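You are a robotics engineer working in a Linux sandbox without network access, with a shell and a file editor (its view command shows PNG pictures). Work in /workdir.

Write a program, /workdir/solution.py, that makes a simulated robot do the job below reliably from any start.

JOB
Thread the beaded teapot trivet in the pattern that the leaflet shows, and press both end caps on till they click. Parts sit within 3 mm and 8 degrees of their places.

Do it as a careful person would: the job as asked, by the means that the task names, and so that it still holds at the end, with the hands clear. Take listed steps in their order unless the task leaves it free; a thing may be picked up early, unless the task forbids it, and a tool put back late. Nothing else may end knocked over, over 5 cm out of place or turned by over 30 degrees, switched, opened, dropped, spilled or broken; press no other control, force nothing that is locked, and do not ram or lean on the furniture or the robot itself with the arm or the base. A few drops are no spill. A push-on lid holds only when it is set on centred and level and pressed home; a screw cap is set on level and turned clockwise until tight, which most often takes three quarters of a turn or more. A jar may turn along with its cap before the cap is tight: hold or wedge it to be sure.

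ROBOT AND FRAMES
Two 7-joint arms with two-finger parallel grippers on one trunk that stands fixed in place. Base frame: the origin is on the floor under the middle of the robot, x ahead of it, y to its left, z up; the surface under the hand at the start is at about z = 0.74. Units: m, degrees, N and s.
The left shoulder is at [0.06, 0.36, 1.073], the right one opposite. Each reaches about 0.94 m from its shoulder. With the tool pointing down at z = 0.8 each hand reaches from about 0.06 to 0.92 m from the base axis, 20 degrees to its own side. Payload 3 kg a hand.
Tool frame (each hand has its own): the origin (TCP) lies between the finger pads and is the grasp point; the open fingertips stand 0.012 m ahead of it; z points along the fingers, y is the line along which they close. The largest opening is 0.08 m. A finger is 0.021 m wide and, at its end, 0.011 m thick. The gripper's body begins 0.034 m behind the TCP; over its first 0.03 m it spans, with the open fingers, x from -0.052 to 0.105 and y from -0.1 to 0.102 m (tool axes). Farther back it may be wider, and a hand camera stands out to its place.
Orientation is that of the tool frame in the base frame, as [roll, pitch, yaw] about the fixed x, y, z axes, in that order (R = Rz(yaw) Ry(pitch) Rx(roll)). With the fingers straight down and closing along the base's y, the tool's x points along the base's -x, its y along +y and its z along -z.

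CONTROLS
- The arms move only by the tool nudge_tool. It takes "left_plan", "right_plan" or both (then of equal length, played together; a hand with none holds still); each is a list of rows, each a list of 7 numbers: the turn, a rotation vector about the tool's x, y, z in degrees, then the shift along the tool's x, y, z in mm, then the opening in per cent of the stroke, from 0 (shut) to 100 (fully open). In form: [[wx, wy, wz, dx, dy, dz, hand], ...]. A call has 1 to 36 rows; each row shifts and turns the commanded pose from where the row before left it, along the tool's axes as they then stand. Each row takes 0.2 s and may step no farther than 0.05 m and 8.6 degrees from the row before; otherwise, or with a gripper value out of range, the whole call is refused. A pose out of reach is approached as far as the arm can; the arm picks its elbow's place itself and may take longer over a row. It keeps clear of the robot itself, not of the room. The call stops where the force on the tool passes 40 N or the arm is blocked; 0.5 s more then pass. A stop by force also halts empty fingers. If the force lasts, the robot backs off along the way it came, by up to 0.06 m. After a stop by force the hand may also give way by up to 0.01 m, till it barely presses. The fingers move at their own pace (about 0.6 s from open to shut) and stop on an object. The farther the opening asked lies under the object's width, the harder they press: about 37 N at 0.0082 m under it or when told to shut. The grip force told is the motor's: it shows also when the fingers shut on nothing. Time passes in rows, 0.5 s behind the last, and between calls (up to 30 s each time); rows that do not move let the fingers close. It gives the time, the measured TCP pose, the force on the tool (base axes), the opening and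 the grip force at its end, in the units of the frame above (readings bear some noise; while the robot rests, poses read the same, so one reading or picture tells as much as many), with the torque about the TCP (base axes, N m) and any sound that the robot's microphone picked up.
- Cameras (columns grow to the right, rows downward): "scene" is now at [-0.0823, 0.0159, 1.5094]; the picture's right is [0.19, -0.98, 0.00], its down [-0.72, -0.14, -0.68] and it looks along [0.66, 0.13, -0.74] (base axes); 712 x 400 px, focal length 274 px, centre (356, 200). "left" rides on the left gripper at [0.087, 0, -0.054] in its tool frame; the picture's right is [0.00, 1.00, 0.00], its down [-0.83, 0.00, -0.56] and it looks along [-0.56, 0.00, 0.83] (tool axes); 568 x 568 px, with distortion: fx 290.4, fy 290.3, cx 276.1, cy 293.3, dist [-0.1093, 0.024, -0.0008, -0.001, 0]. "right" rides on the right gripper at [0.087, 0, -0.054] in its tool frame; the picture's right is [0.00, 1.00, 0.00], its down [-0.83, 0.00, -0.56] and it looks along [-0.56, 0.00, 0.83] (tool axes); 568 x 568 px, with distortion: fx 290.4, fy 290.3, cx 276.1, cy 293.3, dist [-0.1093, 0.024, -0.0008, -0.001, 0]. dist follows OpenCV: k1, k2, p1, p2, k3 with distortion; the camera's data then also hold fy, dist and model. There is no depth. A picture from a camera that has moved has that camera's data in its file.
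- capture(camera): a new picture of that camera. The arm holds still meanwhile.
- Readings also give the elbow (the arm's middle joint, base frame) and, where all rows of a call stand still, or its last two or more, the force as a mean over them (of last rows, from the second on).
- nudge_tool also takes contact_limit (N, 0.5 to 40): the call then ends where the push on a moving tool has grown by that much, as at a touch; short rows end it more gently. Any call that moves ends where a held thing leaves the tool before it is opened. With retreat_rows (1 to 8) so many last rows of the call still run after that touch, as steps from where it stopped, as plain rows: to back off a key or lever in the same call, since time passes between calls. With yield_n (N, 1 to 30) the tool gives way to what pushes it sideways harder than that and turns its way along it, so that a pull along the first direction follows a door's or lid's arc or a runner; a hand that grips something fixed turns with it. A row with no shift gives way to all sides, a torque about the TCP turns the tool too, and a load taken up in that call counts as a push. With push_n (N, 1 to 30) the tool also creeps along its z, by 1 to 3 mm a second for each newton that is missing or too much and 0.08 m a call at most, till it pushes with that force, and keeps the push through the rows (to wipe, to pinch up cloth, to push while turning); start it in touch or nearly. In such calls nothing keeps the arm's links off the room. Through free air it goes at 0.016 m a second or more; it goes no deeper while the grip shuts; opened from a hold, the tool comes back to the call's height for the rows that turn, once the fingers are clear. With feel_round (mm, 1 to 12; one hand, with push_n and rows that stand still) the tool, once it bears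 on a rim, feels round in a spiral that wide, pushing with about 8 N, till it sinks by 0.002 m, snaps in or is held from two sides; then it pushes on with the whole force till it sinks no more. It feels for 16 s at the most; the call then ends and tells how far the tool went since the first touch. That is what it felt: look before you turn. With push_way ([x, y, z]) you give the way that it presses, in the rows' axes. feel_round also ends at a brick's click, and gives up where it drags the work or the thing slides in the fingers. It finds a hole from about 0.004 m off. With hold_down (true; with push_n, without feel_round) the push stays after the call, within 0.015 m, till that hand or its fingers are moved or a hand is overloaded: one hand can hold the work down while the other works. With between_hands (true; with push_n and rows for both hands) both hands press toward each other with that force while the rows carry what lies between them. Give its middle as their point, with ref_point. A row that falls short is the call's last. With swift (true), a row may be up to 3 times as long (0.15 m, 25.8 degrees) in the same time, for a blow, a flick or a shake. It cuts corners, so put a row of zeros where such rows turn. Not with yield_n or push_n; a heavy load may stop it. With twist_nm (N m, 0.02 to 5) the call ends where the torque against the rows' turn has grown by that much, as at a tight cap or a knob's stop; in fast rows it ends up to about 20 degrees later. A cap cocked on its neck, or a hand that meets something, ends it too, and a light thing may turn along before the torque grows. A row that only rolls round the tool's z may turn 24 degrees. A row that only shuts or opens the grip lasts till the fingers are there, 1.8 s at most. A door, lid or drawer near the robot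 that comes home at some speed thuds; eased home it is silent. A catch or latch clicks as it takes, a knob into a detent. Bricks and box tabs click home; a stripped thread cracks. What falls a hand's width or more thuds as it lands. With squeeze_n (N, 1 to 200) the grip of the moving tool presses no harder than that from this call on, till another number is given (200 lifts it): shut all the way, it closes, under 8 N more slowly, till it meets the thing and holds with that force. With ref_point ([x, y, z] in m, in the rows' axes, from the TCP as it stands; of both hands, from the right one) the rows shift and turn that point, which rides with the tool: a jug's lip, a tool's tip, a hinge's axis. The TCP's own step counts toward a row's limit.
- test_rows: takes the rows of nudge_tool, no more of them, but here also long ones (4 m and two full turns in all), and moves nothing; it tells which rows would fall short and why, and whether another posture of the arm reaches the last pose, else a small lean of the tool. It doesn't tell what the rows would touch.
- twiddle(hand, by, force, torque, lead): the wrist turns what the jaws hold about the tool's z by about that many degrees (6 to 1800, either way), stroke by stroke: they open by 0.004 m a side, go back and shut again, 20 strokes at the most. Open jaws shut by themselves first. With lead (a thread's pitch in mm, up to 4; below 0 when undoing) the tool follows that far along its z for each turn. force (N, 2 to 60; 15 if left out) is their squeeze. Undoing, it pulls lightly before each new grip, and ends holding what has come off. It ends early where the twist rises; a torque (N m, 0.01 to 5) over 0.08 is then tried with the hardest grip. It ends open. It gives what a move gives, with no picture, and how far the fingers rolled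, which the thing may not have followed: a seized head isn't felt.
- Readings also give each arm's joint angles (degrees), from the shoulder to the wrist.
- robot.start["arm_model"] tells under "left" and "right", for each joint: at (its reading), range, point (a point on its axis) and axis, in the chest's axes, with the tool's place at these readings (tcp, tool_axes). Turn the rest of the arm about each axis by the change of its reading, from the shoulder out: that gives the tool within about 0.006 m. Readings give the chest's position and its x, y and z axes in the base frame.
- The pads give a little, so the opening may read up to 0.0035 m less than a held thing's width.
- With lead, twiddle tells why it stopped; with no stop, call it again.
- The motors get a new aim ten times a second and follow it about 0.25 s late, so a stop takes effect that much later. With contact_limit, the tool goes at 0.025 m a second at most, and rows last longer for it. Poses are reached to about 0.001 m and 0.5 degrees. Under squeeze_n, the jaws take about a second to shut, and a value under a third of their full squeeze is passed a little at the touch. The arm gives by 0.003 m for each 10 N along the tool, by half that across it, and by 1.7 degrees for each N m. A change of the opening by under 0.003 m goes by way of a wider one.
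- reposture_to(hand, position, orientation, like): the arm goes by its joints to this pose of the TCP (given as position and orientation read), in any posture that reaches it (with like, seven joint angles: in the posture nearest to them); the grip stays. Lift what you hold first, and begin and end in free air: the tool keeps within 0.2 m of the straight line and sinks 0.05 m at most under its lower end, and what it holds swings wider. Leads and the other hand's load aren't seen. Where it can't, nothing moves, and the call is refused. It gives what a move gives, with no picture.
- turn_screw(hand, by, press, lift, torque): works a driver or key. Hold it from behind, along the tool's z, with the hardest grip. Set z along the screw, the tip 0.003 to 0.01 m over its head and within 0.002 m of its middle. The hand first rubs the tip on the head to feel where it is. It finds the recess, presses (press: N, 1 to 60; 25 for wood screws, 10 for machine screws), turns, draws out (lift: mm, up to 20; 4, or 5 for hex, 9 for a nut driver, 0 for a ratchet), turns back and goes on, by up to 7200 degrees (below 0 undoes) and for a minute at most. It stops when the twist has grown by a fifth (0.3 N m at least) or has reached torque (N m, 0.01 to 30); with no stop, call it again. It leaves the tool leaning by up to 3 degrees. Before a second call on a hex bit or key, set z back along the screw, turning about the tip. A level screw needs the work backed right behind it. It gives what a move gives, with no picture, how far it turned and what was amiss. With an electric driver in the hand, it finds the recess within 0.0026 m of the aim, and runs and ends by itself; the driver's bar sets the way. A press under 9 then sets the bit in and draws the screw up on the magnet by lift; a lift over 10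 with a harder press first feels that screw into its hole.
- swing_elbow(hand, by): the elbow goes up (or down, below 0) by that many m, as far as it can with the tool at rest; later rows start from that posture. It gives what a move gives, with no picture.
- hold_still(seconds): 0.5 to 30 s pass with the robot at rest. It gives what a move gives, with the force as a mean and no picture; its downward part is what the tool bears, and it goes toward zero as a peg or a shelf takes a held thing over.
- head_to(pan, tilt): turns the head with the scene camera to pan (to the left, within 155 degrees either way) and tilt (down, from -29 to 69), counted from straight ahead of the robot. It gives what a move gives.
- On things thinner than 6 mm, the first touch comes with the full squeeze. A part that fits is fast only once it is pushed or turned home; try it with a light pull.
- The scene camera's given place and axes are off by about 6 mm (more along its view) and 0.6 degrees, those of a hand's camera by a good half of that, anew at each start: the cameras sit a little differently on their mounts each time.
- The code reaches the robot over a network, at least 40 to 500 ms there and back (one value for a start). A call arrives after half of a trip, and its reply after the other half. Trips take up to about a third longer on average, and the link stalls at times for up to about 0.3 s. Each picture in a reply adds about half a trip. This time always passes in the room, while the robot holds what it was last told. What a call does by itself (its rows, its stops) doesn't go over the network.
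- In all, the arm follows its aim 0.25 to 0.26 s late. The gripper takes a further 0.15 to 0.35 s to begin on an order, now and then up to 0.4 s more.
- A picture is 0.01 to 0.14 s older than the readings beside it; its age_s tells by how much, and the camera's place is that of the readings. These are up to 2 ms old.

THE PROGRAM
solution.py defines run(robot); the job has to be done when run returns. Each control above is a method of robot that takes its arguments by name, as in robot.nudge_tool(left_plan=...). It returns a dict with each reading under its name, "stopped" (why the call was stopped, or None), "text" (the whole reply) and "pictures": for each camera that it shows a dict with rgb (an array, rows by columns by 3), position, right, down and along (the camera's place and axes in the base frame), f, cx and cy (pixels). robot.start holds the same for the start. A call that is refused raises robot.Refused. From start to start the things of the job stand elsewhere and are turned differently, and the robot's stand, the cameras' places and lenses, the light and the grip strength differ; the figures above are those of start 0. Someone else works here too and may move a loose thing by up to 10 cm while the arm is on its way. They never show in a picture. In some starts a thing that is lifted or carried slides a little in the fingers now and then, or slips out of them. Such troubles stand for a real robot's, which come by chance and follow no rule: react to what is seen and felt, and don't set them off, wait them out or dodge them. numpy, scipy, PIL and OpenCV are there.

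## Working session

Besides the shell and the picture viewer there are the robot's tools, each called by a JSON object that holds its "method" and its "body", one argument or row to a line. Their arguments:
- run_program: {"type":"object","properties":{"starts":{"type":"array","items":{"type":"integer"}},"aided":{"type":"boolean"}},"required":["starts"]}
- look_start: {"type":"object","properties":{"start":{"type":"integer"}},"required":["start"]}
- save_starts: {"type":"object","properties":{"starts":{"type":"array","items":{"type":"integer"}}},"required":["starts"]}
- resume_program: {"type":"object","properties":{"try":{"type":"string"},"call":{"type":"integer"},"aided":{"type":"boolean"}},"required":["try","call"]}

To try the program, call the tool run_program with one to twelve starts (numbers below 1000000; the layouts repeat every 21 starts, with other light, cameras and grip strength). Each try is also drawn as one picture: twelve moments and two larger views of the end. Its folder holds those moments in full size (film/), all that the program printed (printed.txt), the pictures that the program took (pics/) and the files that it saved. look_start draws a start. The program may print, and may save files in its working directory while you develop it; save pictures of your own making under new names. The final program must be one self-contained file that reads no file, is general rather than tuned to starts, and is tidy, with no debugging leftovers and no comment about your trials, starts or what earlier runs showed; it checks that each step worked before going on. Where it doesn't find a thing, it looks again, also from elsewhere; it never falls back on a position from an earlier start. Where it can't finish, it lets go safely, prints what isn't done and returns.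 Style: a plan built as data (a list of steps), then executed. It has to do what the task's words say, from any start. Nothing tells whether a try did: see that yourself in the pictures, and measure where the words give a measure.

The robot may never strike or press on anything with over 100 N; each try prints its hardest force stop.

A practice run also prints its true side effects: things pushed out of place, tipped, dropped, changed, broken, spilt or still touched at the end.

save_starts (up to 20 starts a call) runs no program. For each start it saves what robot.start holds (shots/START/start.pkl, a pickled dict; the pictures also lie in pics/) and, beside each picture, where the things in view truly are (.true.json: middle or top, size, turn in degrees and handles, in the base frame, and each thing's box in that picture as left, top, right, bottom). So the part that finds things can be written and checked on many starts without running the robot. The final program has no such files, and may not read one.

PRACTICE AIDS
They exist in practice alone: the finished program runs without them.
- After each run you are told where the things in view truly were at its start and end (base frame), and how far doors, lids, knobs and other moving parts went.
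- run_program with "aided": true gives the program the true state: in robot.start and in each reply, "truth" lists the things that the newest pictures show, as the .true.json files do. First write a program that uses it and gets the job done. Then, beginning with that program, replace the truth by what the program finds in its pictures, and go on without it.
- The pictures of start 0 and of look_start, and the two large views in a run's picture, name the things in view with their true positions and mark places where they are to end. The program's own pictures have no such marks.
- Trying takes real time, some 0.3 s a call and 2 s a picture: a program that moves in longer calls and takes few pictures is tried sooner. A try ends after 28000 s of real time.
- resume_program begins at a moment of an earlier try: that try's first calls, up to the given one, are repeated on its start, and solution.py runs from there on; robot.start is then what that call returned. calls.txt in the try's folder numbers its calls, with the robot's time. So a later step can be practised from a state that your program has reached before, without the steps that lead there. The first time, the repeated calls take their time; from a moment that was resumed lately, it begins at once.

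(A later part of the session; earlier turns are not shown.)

```bash
cd /workdir && ls && ls src dev && wc -l src/*.py && cat src/g_grip.py
```

```text
__pycache__
dev
pics
runs
shots
solution.py
src
start0
dev:
ba.py
base0.py
build.sh
capfit.py
collect.py
ed.py
ends.py
final.py
fk.py
frames.pkl
geo.py
geo2.py
geo3.py
hard.py
layouts.py
leaf.py
lib.py
logger.py
mounts.pkl
plan_test.py
probes.npy
sheet.py
show.py
src_v6
src_v7
src_v8
vis0.py
worlds.pkl
x

src:
a_head.py
b_view.py
c_round.py
d_frame.py
e_arm.py
f_world.py
g_grip.py
h_job.py
   173 src/a_head.py
   101 src/b_view.py
   229 src/c_round.py
   175 src/d_frame.py
   246 src/e_arm.py
   295 src/f_world.py
   477 src/g_grip.py
   617 src/h_job.py
  2313 total
# ---------------------------------------------------------------- choosing grips and places

LEANS = np.array(list(product((0, -8, 8, -15, 15, -22, 22, -28, 28, 36, 44), (0, -7, 7, -14, 14))), float)
YAWS = np.arange(-200.0, 111.0, 10.0)  # of the left hand; the right hand's are their mirror image
THREAD_YAW = -90.0
IMPOSSIBLE = 50.0
FINGER_SPARES = ((0.014, 0.0), (0.007, 0.5))  # how much wider than a part the fingers open, and the cost
LIFTS = (0, 0.0015, 0.003, 0.005)
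CARRY_STEP, CLIMB_STEP = 0.015, 0.022
ANY_ELBOW, ELBOW_UP = (-30, 0, 30), (-3, 3)
LYING_TOP = 0.780
# The wrist as rounded slabs: whether one turns with the hand, from where to where it runs along the arm and
# along the wrist's hinge (toward the robot's middle), and half its thickness.
WRIST_SHAPES = [(True, (0.0, 0.088), (-0.056, 0.046), 0.050), (False, (-0.10, 0.0), (0.030, 0.132), 0.049),
                (False, (-0.30, -0.13), (-0.060, 0.110), 0.058)]
BOX_CORNERS = np.array(list(product((0, 1), repeat=3)))


@dataclass(eq=False)
class Grip:
    """Where a hand takes a part or sets it down, and from what height above that it may come fast."""
    arm: Arm
    pose: np.ndarray
    opening: float
    cost: float
    hover: float = 0.06

    @property
    def above(self):
        return shifted(self.pose, UP * self.hover)

    @property
    def leans(self):
        return np.abs(self.pose[4:]).max() > 3


def room_above_floor(world, poses, boxes):
    """How far the hand could sink before it is too near the board or the table; or go on before the leaflet."""
    corners = boxes[:, BOX_CORNERS, np.arange(3)].reshape(-1, 3)
    points = poses[:, None, :3] + corners @ tool_axes(poses).transpose(0, 2, 1)
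    margin = np.where(corners[:, 2] > 0, 0.0012, 0.004)
    floor = np.where(on_board(world.board, points, -0.001), BOARD_Z, TABLE_Z) + margin
    return np.minimum(points[..., 2] - floor, world.board[0] + LEAFLET_X - 0.005 - points[..., 0]).min(1)


def room_for_boxes(poses, boxes, obstacles):
    """How far boxes that ride with the hand stay clear of spheres."""
    if len(poses) > 64:
        return np.concatenate([room_for_boxes(half, boxes, obstacles) for half in np.array_split(poses, 2)])
    obstacles = obstacles[np.linalg.norm(obstacles[:, None, :3] - poses[:, :3], axis=-1).min(1) < 0.22]
    local = ((obstacles[:, :3] - poses[:, None, :3]) @ tool_axes(poses)).astype(np.float32)
    room = np.ones(len(poses))
    for low, high in boxes.astype(np.float32):
        outside = np.maximum(np.maximum(low - local, local - high), 0)
        gaps = np.sqrt(np.einsum("nmi,nmi->nm", outside, outside)) - obstacles[:, 3]
        room = np.minimum(room, gaps.min(1, initial=1.0))
    return room


def room_for_wrist(arm, poses, obstacles, swivel):
    """How far the wrist and the forearm stay clear of spheres, and above all that lies on the board."""
    wrist, forearm, outward = arm.posture(poses, swivel)
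    inward = arm.side * np.cross(tool_axes(poses)[..., 2], outward)
    tall = obstacles[obstacles[:, 2] + obstacles[:, 3] > LYING_TOP]
    offsets = tall[:, :3] - wrist[:, None]
    room = wrist[:, 2] + np.minimum(0.132 * inward[:, 2], -0.056 * inward[:, 2]) - 0.05 - LYING_TOP
    for in_hand, (start, end), (outer, inner), radius in WRIST_SHAPES:
        way = outward if in_hand else forearm
        along, aside, off = (dot(offsets, axis[:, None]) for axis in (way, inward, np.cross(way, inward)))
        radial = np.maximum(np.hypot(along - along.clip(start, end), off) - radius, 0)
        room = np.minimum(room, (np.hypot(radial, aside - aside.clip(outer, inner)) - tall[:, 3]).min(1))
    return room


def room_for_arm(arm, poses, boxes, obstacles, swivels=ANY_ELBOW):
    """How far the hand and the arm stay clear of spheres, with the elbow swung aside by any of these angles."""
    return np.min([room_for_boxes(poses, boxes, obstacles)]
                  + [room_for_wrist(arm, poses, obstacles, swivel) for swivel in swivels], axis=0)


@dataclass
class Site:
    """What a hand has to mind round a part of some width.  Its body must also keep off the spheres `own`."""
    world: World
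    arm: Arm
    width: float
    obstacles: np.ndarray
    swivels: tuple = ELBOW_UP
    own: np.ndarray = field(default_factory=lambda: np.zeros((0, 4)))
    spares: tuple = FINGER_SPARES
    leniency: float = 0.0

    def in_reach(self, poses):
        return self.arm.reaches(poses, -self.leniency) & self.arm.reaches(shifted(poses, UP * 0.17), -self.leniency)

    def strain(self, poses, opening):
        """What it costs that poses leave little room or reach; more than IMPOSSIBLE where they leave none."""
        boxes = hand_boxes(opening, self.width)
        hand = np.minimum(room_for_boxes(poses, boxes, self.obstacles), room_for_boxes(poses, boxes[6:], self.own))
        wrist = np.min([room_for_wrist(self.arm, poses, self.obstacles, swivel) for swivel in self.swivels], axis=0)
        reach = self.arm.max_span - self.arm.joints(poses)[1]
        rooms = np.column_stack([hand, wrist, reach, room_above_floor(self.world, poses, boxes)])
        lack = np.maximum(-rooms - self.leniency, 0).sum(1)
        tightness = np.maximum((0.004, 0.012, 0.012, 0) - rooms, 0) @ (500, 120, 60, 0)
        return tightness + 3000 * lack + IMPOSSIBLE * (lack > 0)

    def best(self, poses, costs):
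        """The cheapest of these poses that the arm reaches with room for its open fingers, or None."""
        order = np.argsort(costs)
        order = order[self.in_reach(poses[order])]
        best = Grip(self.arm, None, 0.0, IMPOSSIBLE)
        for spare, extra in self.spares:
            for batch in np.array_split(order, len(order) // 48 + 1):
                if not len(batch) or costs[batch[0]] + extra >= best.cost:
                    break
                total = costs[batch] + extra + self.strain(poses[batch], self.width + spare)
                if total.min() < best.cost:
                    best = Grip(self.arm, poses[batch[total.argmin()]], self.width + spare, total.min())
        if best.pose is None:
            return None
        boxes = hand_boxes(best.opening)
        while (best.hover < 0.15
               and room_for_arm(self.arm, best.above[None], boxes, self.obstacles, self.swivels)[0] < 0.007):
            best.hover += 0.03
        return best


def tilts_after(part, axes):
    """For hands with these axes round a part: its tilt once the hand has taken each of the leans."""
    ups = tool_axes(np.column_stack([np.zeros((len(LEANS), 4)), LEANS]))[:, 2]
    cosines = (part.axes[:, 2] @ axes) @ ups.T
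    return np.degrees(np.arccos(np.clip(cosines if part.kind is CAP else np.abs(cosines), -1, 1)))


def awkwardness(world, arm, poses):
    """What it costs that the hand is turned and leans, that the arm is parked, and that such grips have failed."""
    costs = np.abs(poses[:, 3:] - (arm.side * THREAD_YAW, 0, 0)) @ (0.003, 0.02, 0.04) + 0.4 * arm.parked
    for earlier in (grip for grip in world.failed if grip.arm is arm):
        costs += 2 * np.exp(-np.sum(((poses - earlier.pose) / (0.015, 0.015, 0.015, 25, 25, 25)) ** 2, axis=1))
    return costs


def bar_grips(site, bar, may_lean):
    """Poses of a hand across a bar, with their costs."""
    way = bar.axes[:, 0]
    yaws = np.degrees(np.arctan2(way[1], way[0])) + np.arange(-360, 361, 180)
    pitches = np.unique(LEANS[:, 0]) if may_lean else (0,)
    rolls = (0,) if bar.centre[2] > BOARD_Z + 0.002 or not may_lean else (0, -5, 5, -9, 9, -13, 13)
    offsets = np.unique(np.outer((0, 0.02, 0.04, 0.055, 0.066, 0.073) if may_lean else (0, 0.02), (1, -1)))
    lifts = (*LIFTS, 0.007) if any(rolls) else LIFTS
    yaw, pitch, roll, offset, lift = np.array(list(product(yaws, pitches, rolls, offsets, lifts))).T
    poses = np.column_stack([bar.centre + offset[:, None] * way + lift[:, None] * UP, yaw, pitch, roll])
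    poses[:, :3] -= (0.014 - bar.upright_size / 2) * tool_axes(poses)[..., 2]
    return poses, (20 if may_lean else 50) * np.abs(offset) + 200 * lift + awkwardness(site.world, site.arm, poses)


def round_grips(site, part, may_lean):
    """Poses of a hand round a bead or cap, with their costs.  Leaning ones are bred from the best of a draw."""
    depth = 0.0055 if part.kind is CAP else 0.003

    def grips(choices):
        """A choice is yaw, pitch and roll, and where the part's middle lies on the pads."""
        poses = np.column_stack([np.tile(part.centre, (len(choices), 1)), choices[:, :3] * (site.arm.side, 1, 1)])
        axes = tool_axes(poses)
        poses[:, :3] -= choices[:, 3:4] * axes[..., 0] + choices[:, 4:] * axes[..., 2]
        brink = np.maximum(np.abs(choices[:, 3:]) - (0.005, 0.0085), 0).sum(1)
        off_centre = np.hypot(choices[:, 3], choices[:, 4] - depth)
        least_tilt = tilts_after(part, axes)[:, LEANS[:, 1] == 0].min(1)
        return poses, 200 * off_centre + 500 * brink + awkwardness(site.world, site.arm, poses) + 0.04 * least_tilt

    upright = np.array([(yaw, 0, 0, 0, depth + lift) for yaw, lift in product(YAWS, LIFTS) if depth + lift < 0.0086])
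    if not may_lean:
        return grips(upright)
    random = np.random.default_rng(len(site.world.failed))
    low, high = np.array([(-200, -30, -22, -0.007, depth), (110, 55, 22, 0.007, 0.013)])
    choices = np.vstack([upright, random.uniform(low, high, (20000, 5))])
    for spread in (0.08, 0.04, 0.02, 0.01, 0.005):
        choices = choices[site.in_reach(grips(choices)[0])][:1500]
        if not len(choices):
            break
        poses, costs = grips(choices)
        choices = choices[np.argsort(costs + site.strain(poses, site.width + FINGER_SPARES[-1][0]))[:40]]
        offspring = choices + random.normal(0, spread, (14, *choices.shape)) * (high - low)
        choices = np.vstack([choices, *offspring.clip(low, high)])
    return grips(np.vstack([upright, choices]))


def thread_pose(world, arm, step, held, height):
    """The pose that has a held part over its place on the rods, with the hand at this height."""
    pose = np.array([0, 0, 0, arm.side * THREAD_YAW + world.frame[2], 0, 0])
    pose[:3] = world.seated(step).centre - tool_axes(pose) @ held
    return at_height(pose, height)


def threading_arms(world, arms):
    """The arms that reach all the rods with ease."""
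    poses = np.array([[*rod_point(world.frame, rod, z), 0, 0, 0] for rod in (0, 3) for z in (0.868, TRAVEL_Z)])
    able = [arm for arm in arms if arm.reaches(poses + [0, 0, 0, arm.side * THREAD_YAW, 0, 0], spare=0.02).all()]
    return able or [min(arms, key=lambda arm: np.linalg.norm(arm.shoulder[:2] - world.frame[:2]))]


def site_of(world, arm, part, obstacles):
    site = Site(world, arm, part.grip_width, obstacles)
    if part.kind.is_bar:
        site.own = part.spheres(0.001)
    return site


def choose_grip(world, arms, part, obstacles, may_lean):
    """The best grip of any of these arms on a part, or None.  A bar on its side has to be tipped over first."""
    if part.kind.is_bar and part.tilt > 60:
        return None
    sites = [site_of(world, arm, part, obstacles) for arm in arms]
    candidates, best = bar_grips if part.kind.is_bar else round_grips, None
    for leaning in (False, True) if may_lean else (False,):
        grips = [site.best(*candidates(site, part, leaning)) for site in sites]
        best = min(filter(None, grips), key=lambda grip: grip.cost, default=None)
        if best is not None and best.cost < 1.5 and part.is_upright:
            break
    return best


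def direct_grip(world, arms, part, obstacles):
    """A grip with which a part can go straight on to the rods, or None."""
    return choose_grip(world, threading_arms(world, arms), part, obstacles, False) if part.is_upright else None


def in_the_way(world, arms, part):
    """The loose part that most hinders the best grip on a part; None if no grip is to be had anyway."""
    grip = choose_grip(world, arms, part, world.obstacles(None, loose=False), True)
    if grip is None:
        return None
    boxes = hand_boxes(grip.opening, part.grip_width)
    return min(world.without(part).parts, default=None,
               key=lambda other: room_for_boxes(grip.pose[None], boxes, other.spheres(0))[0])


def same_grip(world, grip, before, part):
    """A grip that was chosen for a part as it was seen before, on that part as it is seen now; or None."""
    turn = 0.0
    if part.kind.is_bar:
        old, new = before.axes[:, 0], part.axes[:, 0]
        turn = np.degrees(np.arcsin(np.cross(old, new)[2] * np.sign(old @ new)))
    offset = Rotation.from_euler("z", turn, degrees=True).apply(grip.pose[:3] - before.centre)
    site = site_of(world, grip.arm, part, world.obstacles(part))
    site.leniency = 0.001
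    return site.best(np.array([[*(part.centre + offset), *(grip.pose[3:] + (turn, 0, 0))]]), np.zeros(1))


def fingertip_poses(points, angles, fingers):
    """Poses with these angles in which the lowest edge of one open finger (1 or -1) is at these points."""
    poses = np.column_stack([points, angles])
    axes = tool_axes(poses)
    edges = -0.0085 * np.sign(axes[:, 2, 0].round(3))
    tips = np.column_stack([edges, fingers * (STROKE / 2 + 0.006), np.full(len(poses), FINGERTIP)])
    return shifted(poses, -np.einsum("nij,nj->ni", axes, tips))


def choose_touch(world, arms, tips, costs, shift, avoid=np.zeros((0, 4))):
    """The best pose of an open hand with a fingertip at one of these points, from which it can shift; or None."""
    obstacles, touches = world.obstacles(None), []
    for arm in arms:
        choices = np.array(list(product(range(len(tips)), arm.side * YAWS, range(-28, 45, 4), (0,), (1, -1))))
        number = choices[:, 0].astype(int)
        poses = fingertip_poses(tips[number], choices[:, 1:4], choices[:, 4])
        site = Site(world, arm, STROKE, obstacles, spares=((0.0, 0.0),))
        keep = site.in_reach(poses) & site.in_reach(shifted(poses, shift))
        if keep.any():
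            poses, total = poses[keep], costs[number[keep]] + awkwardness(world, arm, poses[keep])
            total += sum(site.strain(shifted(poses, shift * share), STROKE) for share in (0.5, 1))
            site.obstacles = np.concatenate([obstacles, avoid])
            touches.append(site.best(poses, total))
    return min(filter(None, touches), key=lambda touch: touch.cost, default=None)


def pushed(bar, offset, shift):
    """How a bar comes to lie when it is pushed sideways at some distance from its middle."""
    way = bar.axes[:, 0]
    turned = unit(way + shift * offset / (offset ** 2 + BAR_LENGTH ** 2 / 12))
    centre = bar.centre + offset * (way - turned) + shift - UP * (bar.upright_size - bar.kind.height) / 2
    return Part(bar.kind, centre, bar_axes(turned))


def choose_push(world, arms, bar):
    """Where a finger goes down beside a bar, its shift from there, and how the bar will lie; or None.

    A flat bar is slid toward the nearer shoulder.  One on its side is tipped over, by a push near its top.
    """
    world = world.without(bar)
    obstacles = world.obstacles(None)
    standing = obstacles[obstacles[:, 2] > BOARD_Z + 0.001]
    tree, sideways, options = KDTree(standing[:, :2]), unit(np.cross(UP, bar.axes[:, 0])), []
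    shoulder = min((arm.shoulder for arm in arms), key=lambda place: np.linalg.norm(place - bar.centre))
    way = sideways * np.sign(sideways @ (shoulder - bar.centre))
    flat = bar.tilt < 30
    for offset, way in product(np.linspace(-0.06, 0.06, 7), (way,) if flat else (way, -way)):
        for length in np.arange(0.02, 0.081, 0.02) if flat else (0.02,):
            moved = pushed(bar, offset * flat, length * way)
            distance, nearest = tree.query(moved.spheres(0)[:, :2])
            if (distance - standing[nearest, 3]).min() < 0.005 or not on_board(world.board, moved.centre, 0.01):
                break
            grip = choose_grip(world, arms, moved, obstacles, True)
            cost = 20 * np.linalg.norm(shoulder - moved.centre) + 10 * (length + abs(offset))
            cost += grip.cost if grip else 8
            options.append((cost, offset, way, (length + 0.004) * way + UP * (0.0 if flat else 0.008), moved))
    for _, offset, way, shift, moved in sorted(options, key=lambda option: option[0]):
        gaps, heights = np.array(list(product((0.006, 0.010, 0.015), (0.003, 0.006) if flat else (0.014,)))).T
        tips = bar.centre + offset * bar.axes[:, 0] - (gaps[:, None] + bar.grip_width / 2) * way
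        tips[:, 2] = BOARD_Z + heights
        if touch := choose_touch(world, arms, tips, 100 * (gaps + heights), shift, bar.spheres(0)):
            return touch, shift, moved
    return None


def choose_lane(world, arms, part):
    """The arm that sweeps a part along the gap behind the board, and from where to where.

    A round part goes to the place before a shoulder; a bar, till its end is past the board's right corner.
    """
    if part.kind.is_bar:
        arm, goal = arms[1], world.board[1] - BOARD_HALF[1] + 0.035
    else:
        arm = arms[1] if part.centre[1] < 0 else arms[0]
        goal = np.clip(arm.shoulder[1], *(world.board[1] + (-0.38, 0.38)))
    start, end = (np.array([part.centre[0] + 0.004, y - arm.side * (part.size[0] / 2 + room), TABLE_Z + 0.009])
                  for y, room in ((part.centre[1], 0.028), (goal, 0.011)))
    return arm, start, end


def choose_stick(world, arm, bars):
    """One of these bars, and a slanting grip at its end that makes it a stick to reach out with; or None."""
    options = []
    for bar in bars:
        site = site_of(world, arm, bar, world.obstacles(bar))
        poses, costs = bar_grips(site, bar, True)
        ahead = dot(bar.centre - poses[:, :3], tool_axes(poses)[..., 0])
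        usable = (poses[:, 4] > 30) & (poses[:, 5] == 0) & (ahead > 0.036) & (ahead < 0.053)
        if grip := site.best(poses[usable], costs[usable]):
            options.append((bar, grip))
    return min(options, key=lambda option: option[1].cost, default=None)


def choose_sweep(world, arm, stick, start, end):
    """The pose that has the low edge of a held bar's free end at a point, and lets it go on to another; or None."""
    way, face = (axis * np.sign(axis[2]) for axis in stick.axes[:, ::2].T)
    tip = stick.centre + way * BAR_LENGTH / 2 + face * stick.kind.height / 2
    turn, pitch = np.array(list(product(range(-35, 36, 5), range(0, 23, 2)))).T
    poses = np.column_stack([np.tile(start, (len(turn), 1)), arm.side * (turn - 180), pitch, 0 * turn])
    axes = tool_axes(poses)
    poses[:, :3] -= axes @ tip
    site = Site(world, arm, stick.kind.width, world.obstacles(None), (-15, 0, 15), spares=((0.0, 0.0),))
    costs = 0.03 * np.abs(turn - 5) + 0.05 * pitch + IMPOSSIBLE * ((axes @ way)[:, 2] > -0.37)
    for share in np.linspace(0.2, 1, 5):
        later = shifted(poses, share * (end - start))
        costs += site.strain(later, site.width) / 5 + IMPOSSIBLE * ~site.in_reach(later)
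    return site.best(poses, costs)


def carried(held, pose):
    """A part that is given in the tool frame, with the hand at this pose."""
    axes = tool_axes(pose)
    return Part(held.kind, pose[:3] + axes @ held.centre, axes @ held.axes)


def choose_spot(world, arms, arm, held, avoid=()):
    """Where and how to set a held part down, as upright as can be and easy to take from there; or None."""
    obstacles = np.concatenate([world.obstacles(None, finished=True), spheres(avoid, 0.03)])
    tree = KDTree(obstacles[:, :2])
    spots = plane_grid(world.board - BOARD_HALF + 0.03, world.board + BOARD_HALF - 0.029, 0.0, 0.015).reshape(-1, 3)
    on_side = held.grip_width_in_hand != held.kind.width
    as_laid = Part(held.kind, held.centre, held.axes[:, [0, 2, 1]]) if on_side else held
    tilts = tilts_after(as_laid, np.eye(3)) + 0.05 * np.abs(LEANS[:, 1])
    reach = np.linspace(-1, 1, 9)[:, None] * (BAR_LENGTH / 2 - 0.008) if held.kind.is_bar else np.zeros((1, 1))
    for number in np.argsort(tilts)[:12]:
        poses, costs = [], []
        for yaw in arm.side * YAWS[2::3]:
            if held.kind.is_bar:
                yaw = round(yaw / 30) * 30
            pose = np.array([0, 0, 0, yaw, *LEANS[number]])
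            part = carried(held, pose)
            points = (spots[:, None] + reach * part.axes[:, 0])[..., :2]
            distance, nearest = tree.query(points)
            free = (distance - obstacles[nearest, 3]).min(1) - held.kind.width / 2
            edge = (BOARD_HALF - np.abs(points - world.board)).min((1, 2))
            place = spots - part.centre + UP * (BOARD_Z + part.upright_size / 2 + 0.003)
            cost = (30 * np.maximum(0.03 - free, 0) + 15 * np.maximum(0.09 - edge, 0) + 0.002 * abs(yaw - arm.pose[3])
                    + 2 * np.linalg.norm(place[:, :2] - arm.pose[:2], axis=1))
            usable = (free > 0.008) & (edge > 0.025)
            poses.append(np.column_stack([place, np.tile(pose[3:], (len(place), 1))])[usable])
            costs.append(cost[usable])
        poses, costs = np.concatenate(poses), np.concatenate(costs)
        lying = poses[:, :3] + tool_axes(poses) @ held.centre
        upright = np.column_stack([lying, np.zeros_like(lying)])
        handy = np.any([other.reaches(upright + [0, 0, 0, other.side * THREAD_YAW, 0, 0], spare=0.025)
                        for other in threading_arms(world, arms)], axis=0)
        costs += 5 * ~handy
        if tilts[number] > 20 or on_side:  # it has to be turned further, so the hand needs room to lean
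            costs += 15 * np.maximum(0.25 - np.linalg.norm(lying[:, :2] - world.frame[:2], axis=1), 0)
            stretch = np.min([np.linalg.norm(lying - other.shoulder, axis=1) for other in arms], axis=0)
            costs += 15 * np.maximum(stretch - 0.72, 0)
        fallback = None
        for _ in range(25):
            spot = Site(world, arm, held.grip_width_in_hand, obstacles, ANY_ELBOW).best(poses, costs)
            if spot is None:
                break
            part = carried(held, spot.pose)
            part.axes = bar_axes(unit(part.axes[:, 0] * [1, 1, 0])) if held.kind.is_bar else np.eye(3)
            again = direct_grip(world, arms, part, obstacles)
            if again is not None and again.cost < 1.6:
                return spot
            fallback = fallback or spot
            apart = poses - spot.pose
            keep = (np.linalg.norm(apart[:, :3], axis=1) > 0.025) | (np.abs(apart[:, 3]) > 100)
            poses, costs = poses[keep], costs[keep]
        if fallback is not None:
            return fallback
    return None


def routes(world, arm, goal):
    """Tracks to a pose: straight; nearer the shoulder, where the hand can turn; and round either end of the rods."""
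    start = arm.pose
    options = [[start, *(shifted(pose, pull * arm.inward(pose)) for pose in (start, goal)), goal]
               for pull in (0.0, 0.03, 0.06, 0.10, 0.15)]
    lanes = (start[1], *(world.frame[1] + np.outer((1, -1), (0.14, 0.17, 0.20)).ravel()))
    turned_like = ((goal, goal), (start, goal), (start, start))
    for y, share, (first, second) in product(lanes, (0.0, 0.35, 0.7, 1.0), turned_like):
        clear = start if share else shifted(start, (-0.012, 0, 0))
        entry = np.array([clear[0] + share * (goal[0] - clear[0]), y, *first[2:]])
        exits = np.array([[goal[0] - short, y, *second[2:]] for short in (0.0, 0.03, 0.06)])
        options += [[start, clear, entry, pose, goal] for pose in exits[arm.reaches(exits, spare=0.002)][:1]]
    for corners in map(np.array, options):
        changes = np.diff(corners, axis=0)
        counts = np.ceil(np.maximum(np.hypot(*changes[:, :2].T) / CARRY_STEP, np.abs(changes[:, 3:]).sum(1) / 7.5))
        yield np.vstack([np.linspace(corner, corner + change, int(count), endpoint=False)
                         for corner, change, count in zip(corners, changes, counts)] + [goal])


def raised(world, arm, track, boxes, obstacles, levels):
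    """The way along a track on the lowest levels at which the arm and its load, the last box, pass all obstacles."""
    rows, needed = np.arange(len(track)), np.full(len(track), levels[0])
    margin = np.minimum(0.002 * (rows + 1), 0.008)
    for level, higher in zip(levels, levels[1:]):
        poses = at_height(track, level)
        free = (room_for_arm(arm, poses, boxes, obstacles) > margin) & (room_above_floor(world, poses, boxes[:-1]) > 0)
        needed[~free] = higher
    needed[-1] = track[-1, 2] if track[-1, 2] > 0.89 else max(needed[-1], track[-1, 2])
    track = at_height(track, (needed - CLIMB_STEP * np.abs(rows[:, None] - rows)).max(1, keepdims=True))
    return np.vstack([arm.line_to(track[0], CLIMB_STEP)[:-1], track, track[-1]])


def risk_of_loss(world, arm, kind, path):
    """What it costs that a part would roll off the table if it slipped on a path, or that the arm falls short."""
    offsets = path[:, :2] - world.board
    behind_jig = (offsets[:, 0] > JIG_PLACE[0] + JIG_HALF[0]) & (np.abs(offsets[:, 1]) < JIG_HALF[1])
    to_edge = np.minimum(BOARD_HALF[0] + offsets[:, 0] + 0.06 * behind_jig, BOARD_HALF[1] - offsets[:, 1])
    roll = (0.03 + 0.8 * np.maximum(path[:, 2] - LYING_TOP, 0)) * (0.4 if kind.is_bar else 1.0)
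    short = ~arm.reaches(path, spare=-0.003, least_bend=5)
    return np.sum(np.exp(-(np.maximum(to_edge, 0) / roll) ** 2) + 0.03 + IMPOSSIBLE * short)


def low_path(world, arm, held, goal, lowest):
    """Poses that take a held part to a pose: slowly, as low as can be, and where it stays on the table if it slips."""
    half = np.abs(held.axes) @ held.size / 2
    droop = 0.01 + 0.4 * (half[0] + abs(held.centre[0])) if held.kind.is_bar else 0.002
    boxes = np.concatenate([hand_boxes(arm.gap), [[held.centre - half, held.centre + half + droop * UP]]])
    rods, obstacles = world.standing([], 0)[::2], world.obstacles(None)

    def risk(path):
        return risk_of_loss(world, arm, held.kind, path)

    def rough_risk(track):
        return risk(raised(world, arm, track, boxes, rods, np.maximum(lowest, (0.0, 0.88, 0.92))))

    tracks = sorted(routes(world, arm, goal), key=rough_risk)[:4]
    levels = np.arange(lowest, 1.0, 0.01)
    return min((raised(world, arm, track, boxes, obstacles, levels) for track in tracks), key=risk)
```

```bash
cd /workdir && cat /tmp/r.py; echo ------; cat /tmp/eq.py; echo -----; cat dev/lib.py; echo ----; cat dev/build.sh; cat dev/final.py
```

```text
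exec(open('dev/lib.py').read())
d=pickle.load(open('runs/039_start77/log.pkl','rb')); W=pickle.load(open('runs/039_start82/world.pkl','rb'))
arms=[Arm(FakeRobot(d['start']),n) for n in ('left','right')]; a=arms[0]; arms[1].pose=arms[1].rest
w=World(W['board']); w.frame=W['frame']; w.done=19
p=Part(CAP,np.array([0.6951,0.3938,0.7623])); p.set_axis(unit([0.0772,-0.0057,-0.997]))
for dy in (0,0.001,-0.001):
    a.pose=np.array([0.6948,0.3954+dy,0.7677,-89.2697,-20.4819,0.0414]); held=in_hand(p,a.pose); held.square_in_hand(CAP.width)
    tilts=tilts_after(held,np.eye(3))+0.05*np.abs(LEANS[:,1]); print('held',held.centre*1000)
    for n in np.argsort(tilts)[:14]:
        pose=np.array([0,0,0,-90,*LEANS[n]]); part=carried(held,pose)
        pose[:3]=np.array([*w.board,BOARD_Z+part.upright_size/2+0.003])-part.centre
        print('  ',LEANS[n],round(tilts[n]),[round(room_above_floor(w,pose[None],hand_boxes(CAP.width+s,CAP.width))[0]*1000,1) for s,_ in FINGER_SPARES])
------
import sys,glob,pickle
s=open('dev/lib.py').read().replace('/workdir/src/',sys.argv[1]+'/'); exec(s)
out=[]
for run in ['runs/037_start69','runs/037_start73','runs/037_start76']:
    d=pickle.load(open(run+'/log.pkl','rb')); W=pickle.load(open(run+'/world.pkl','rb'))
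    arms=[Arm(FakeRobot(d['start']),n) for n in ('left','right')]
    w=World(W['board']); w.frame=W['frame']; K={k.name:k for k in ROUND_KINDS+BAR_KINDS}
    w.parts=[Part(K[n],c,a,credit=t) for n,c,a,t in W['parts']]
    for p in w.parts[:2]+w.parts[5::5]:
        g=choose_grip(w,arms,p,w.obstacles(p),True); out.append(None if g is None else [*g.pose,g.cost,g.hover])
        out.append(w.distance_to_rods(p)); out.append(choose_lane(w,arms,p)[1:])
        if g is None: continue
        a=g.arm; a.pose=g.pose; held=in_hand(p,g.pose); held.square_in_hand(p.kind.width)
        sp=choose_spot(w.without(p),arms,a,held); out.append(None if sp is None else sp.pose)
        out.append(low_path(w.without(p),a,held,shifted(thread_pose(w,a,0,held.centre,0.92),(0.04,0,0)),0.79))
        o=in_the_way(w,arms,p); out.append(o.centre)
    r=choose_push(w,arms,w.parts[0]); out.append(r and r[0].pose)
    board,vs=views_of(run,0,32); w2=World(board); w2.notice(vs[:12]); out+= [p.centre for p in w2.parts]
    out.append(fit_frame(vs[12:15],w2.frame,w2.covered(),0.008)); p=w2.parts[4]; out.append(bead_axis(p.kind,p.centre,vs[:12])[0])
pickle.dump(out,open(sys.argv[2],'wb'))
-----
import pickle,glob,os,sys,json,time
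import numpy as np,cv2
np.set_printoptions(precision=4,suppress=True,linewidth=200)
def note(*a,**k): pass
for _f in sorted(glob.glob('/workdir/src/*.py')):
    exec(compile(open(_f).read(),_f,'exec'))
def load(run):
    run=run if '/' in run else glob.glob('/workdir/runs/'+run+'*')[0] if not os.path.exists('/workdir/runs/'+run) else '/workdir/runs/'+run
    d=pickle.load(open(run+'/log.pkl','rb')); shots=[]; last=d['start']; truth={}
    files=sorted(glob.glob(run+'/pics/*.png'),key=lambda f:int(os.path.basename(f).split("_")[0]))
    files=files[len(files)-sum(len(e['pics']) for e in d['log']):]
    for e in d['log']:
        if 'left_position' in e['out']: last=e['out']
        for c,p in e['pics'].items():
            p=dict(p); p['rgb']=cv2.imread(files[len(shots)])[...,::-1].copy()
            shots.append(dict(n=e['n'],cam=c,pic=p,gap=last.get(c+'_finger_gap'),truth=e['out'].get('truth') or [],read=last))
    return d,shots
def all_truth(shots):
    out=[]
    for s in shots:
        for t in s['truth']:
            c=t.get('centre')
            if c is not None and not any(o['name']==t['name'] and np.linalg.norm(np.subtract(o['centre'],c))<0.004 for o in out): out.append(t)
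    return out
def tile(ims,cols,path='/tmp/a.png'):
    ims=list(ims)
    while len(ims)%cols: ims.append(np.zeros_like(ims[0]))
    cv2.imwrite(path,np.vstack([np.hstack(ims[i:i+cols]) for i in range(0,len(ims),cols)])[...,::-1])
def surveyed(run):
    M=pickle.load(open('/workdir/dev/mounts.pkl','rb'))
    d,sh=load(run); board=find_board([View(p) for p in d['start']['pictures'].values()],0.004)
    vs=[]
    for s in sh:
        v=View(s['pic'],M[run,s['cam']]); v.balance(board); v.arm=s['cam']; vs.append(v)
    return d,sh,find_board(vs,0.002),vs
class FakeRobot:
    def __init__(s,start): s.start=start
def offline(run):
    W=pickle.load(open('/workdir/dev/worlds.pkl','rb'))[run]
    d=pickle.load(open('/workdir/'+run+'/log.pkl','rb'))
    arms=[Arm(FakeRobot(d['start']),n) for n in ('left','right')]
    w=World(W['board']); w.frame=W['frame']
    K={k.name:k for k in ROUND_KINDS+BAR_KINDS}
    w.parts=[Part(K[n],c,a) for n,c,a,t in W['parts']]
    return w,arms
def in_hand(part,pose):
    A=tool_axes(pose); return Part(part.kind,(part.centre-pose[:3])@A,A.T@part.axes)
import re
def mounts(run):
    M={}
    for l in open(run+'/notes.txt'):
        m=re.match(r'\[\d+\] mount (\w+) \[(.*?)\]',l)
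        if m: M[m.group(1)]=np.array(m.group(2).split(),float)/1000
    return M
def views_of(run,a=0,b=9999):
    d,sh=load(run); M=mounts(run); board=pickle.load(open(run+'/world.pkl','rb'))['board']; out=[]; col={}
    for s in sh:
        if a<=s['n']<=b and s['cam'] in M:
            v=View(s['pic'],M[s['cam']],s['gap']); col[s['cam']]=v.balance(board,col.get(s['cam'])); v.n=s['n']; v.truth=s['truth']; out.append(v)
    return board,out
def rectified(v,c,half=0.016,size=320,gain=1.6):
    f,s=across(unit(c-v.place)); g=np.linspace(-half,half,size)
    return np.clip(v.sample(v.rgb,c+g[None,:,None]*f+g[:,None,None]*s)*gain,0,255).astype(np.uint8).copy()
----
#!/bin/bash
# dev build: all pieces + logger (+ optional extra files)
cd /workdir
python3 - "$@" <<'PY'
import glob,sys
parts=[open(f).read().strip('\n') for f in sorted(glob.glob('src/*.py'))+sys.argv[1:]+['dev/logger.py']]
open('solution.py','w').write('\n\n\n'.join(parts)+'\n')
PY
python3 -m py_compile solution.py && wc -l solution.py
"""final build: the pieces without any note"""
import ast,glob,re,builtins,symtable
src='\n\n\n'.join(open(f).read().strip('\n') for f in sorted(glob.glob('/workdir/src/*.py')))+'\n'
lines=src.split('\n'); drop=set()
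for n in ast.walk(ast.parse(src)):
    if isinstance(n,ast.Expr) and isinstance(n.value,ast.Call) and getattr(n.value.func,'id','') in ('note','note_world'):
        drop|=set(range(n.lineno-1,n.end_lineno))
        assert lines[n.lineno-1].strip().startswith('note'),lines[n.lineno-1]
src='\n'.join(l for i,l in enumerate(lines) if i not in drop)
tree=ast.parse(src); assert not re.search(r'\bnote(_world)?\(',src)
open('/workdir/solution.py','w').write(src)
# lint: undefined and unused names
loads=[n.id for n in ast.walk(tree) if isinstance(n,ast.Name) and isinstance(n.ctx,ast.Load)]
attrs=[n.attr for n in ast.walk(tree) if isinstance(n,ast.Attribute) and isinstance(n.ctx,ast.Load)]
top=symtable.symtable(src,'solution.py','exec'); known={s.get_name() for s in top.get_symbols() if s.is_assigned() or s.is_imported()}
print('unused globals',[k for k in known if k not in loads and k!='run'])
def walk(t):
    for s in t.get_symbols():
        if s.is_global() and s.is_referenced() and s.get_name() not in known and not hasattr(builtins,s.get_name()): print('UNDEFINED',t.get_name(),s.get_name())
    for c in t.get_children(): walk(c)
walk(top)
for f in ast.walk(tree):
    if isinstance(f,ast.FunctionDef):
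        used={n.id for n in ast.walk(f) if isinstance(n,ast.Name) and isinstance(n.ctx,ast.Load)}
        made={n.id for n in ast.walk(f) if isinstance(n,ast.Name) and isinstance(n.ctx,ast.Store)}|{a.arg for a in f.args.args}
        if made-used-{'_','self'}: print('unused in',f.name,made-used-{'_','self'})
        if made&known: print('shadows in',f.name,made&known)
        if f.name not in loads+attrs and not f.name.startswith('__') and f.name!='run': print('never called',f.name)
print('attributes never read',{n.attr for n in ast.walk(tree) if isinstance(n,ast.Attribute) and isinstance(n.ctx,ast.Store)}-set(attrs))
print(src.count('\n'),'lines; longest',max(map(len,src.split('\n'))))
```

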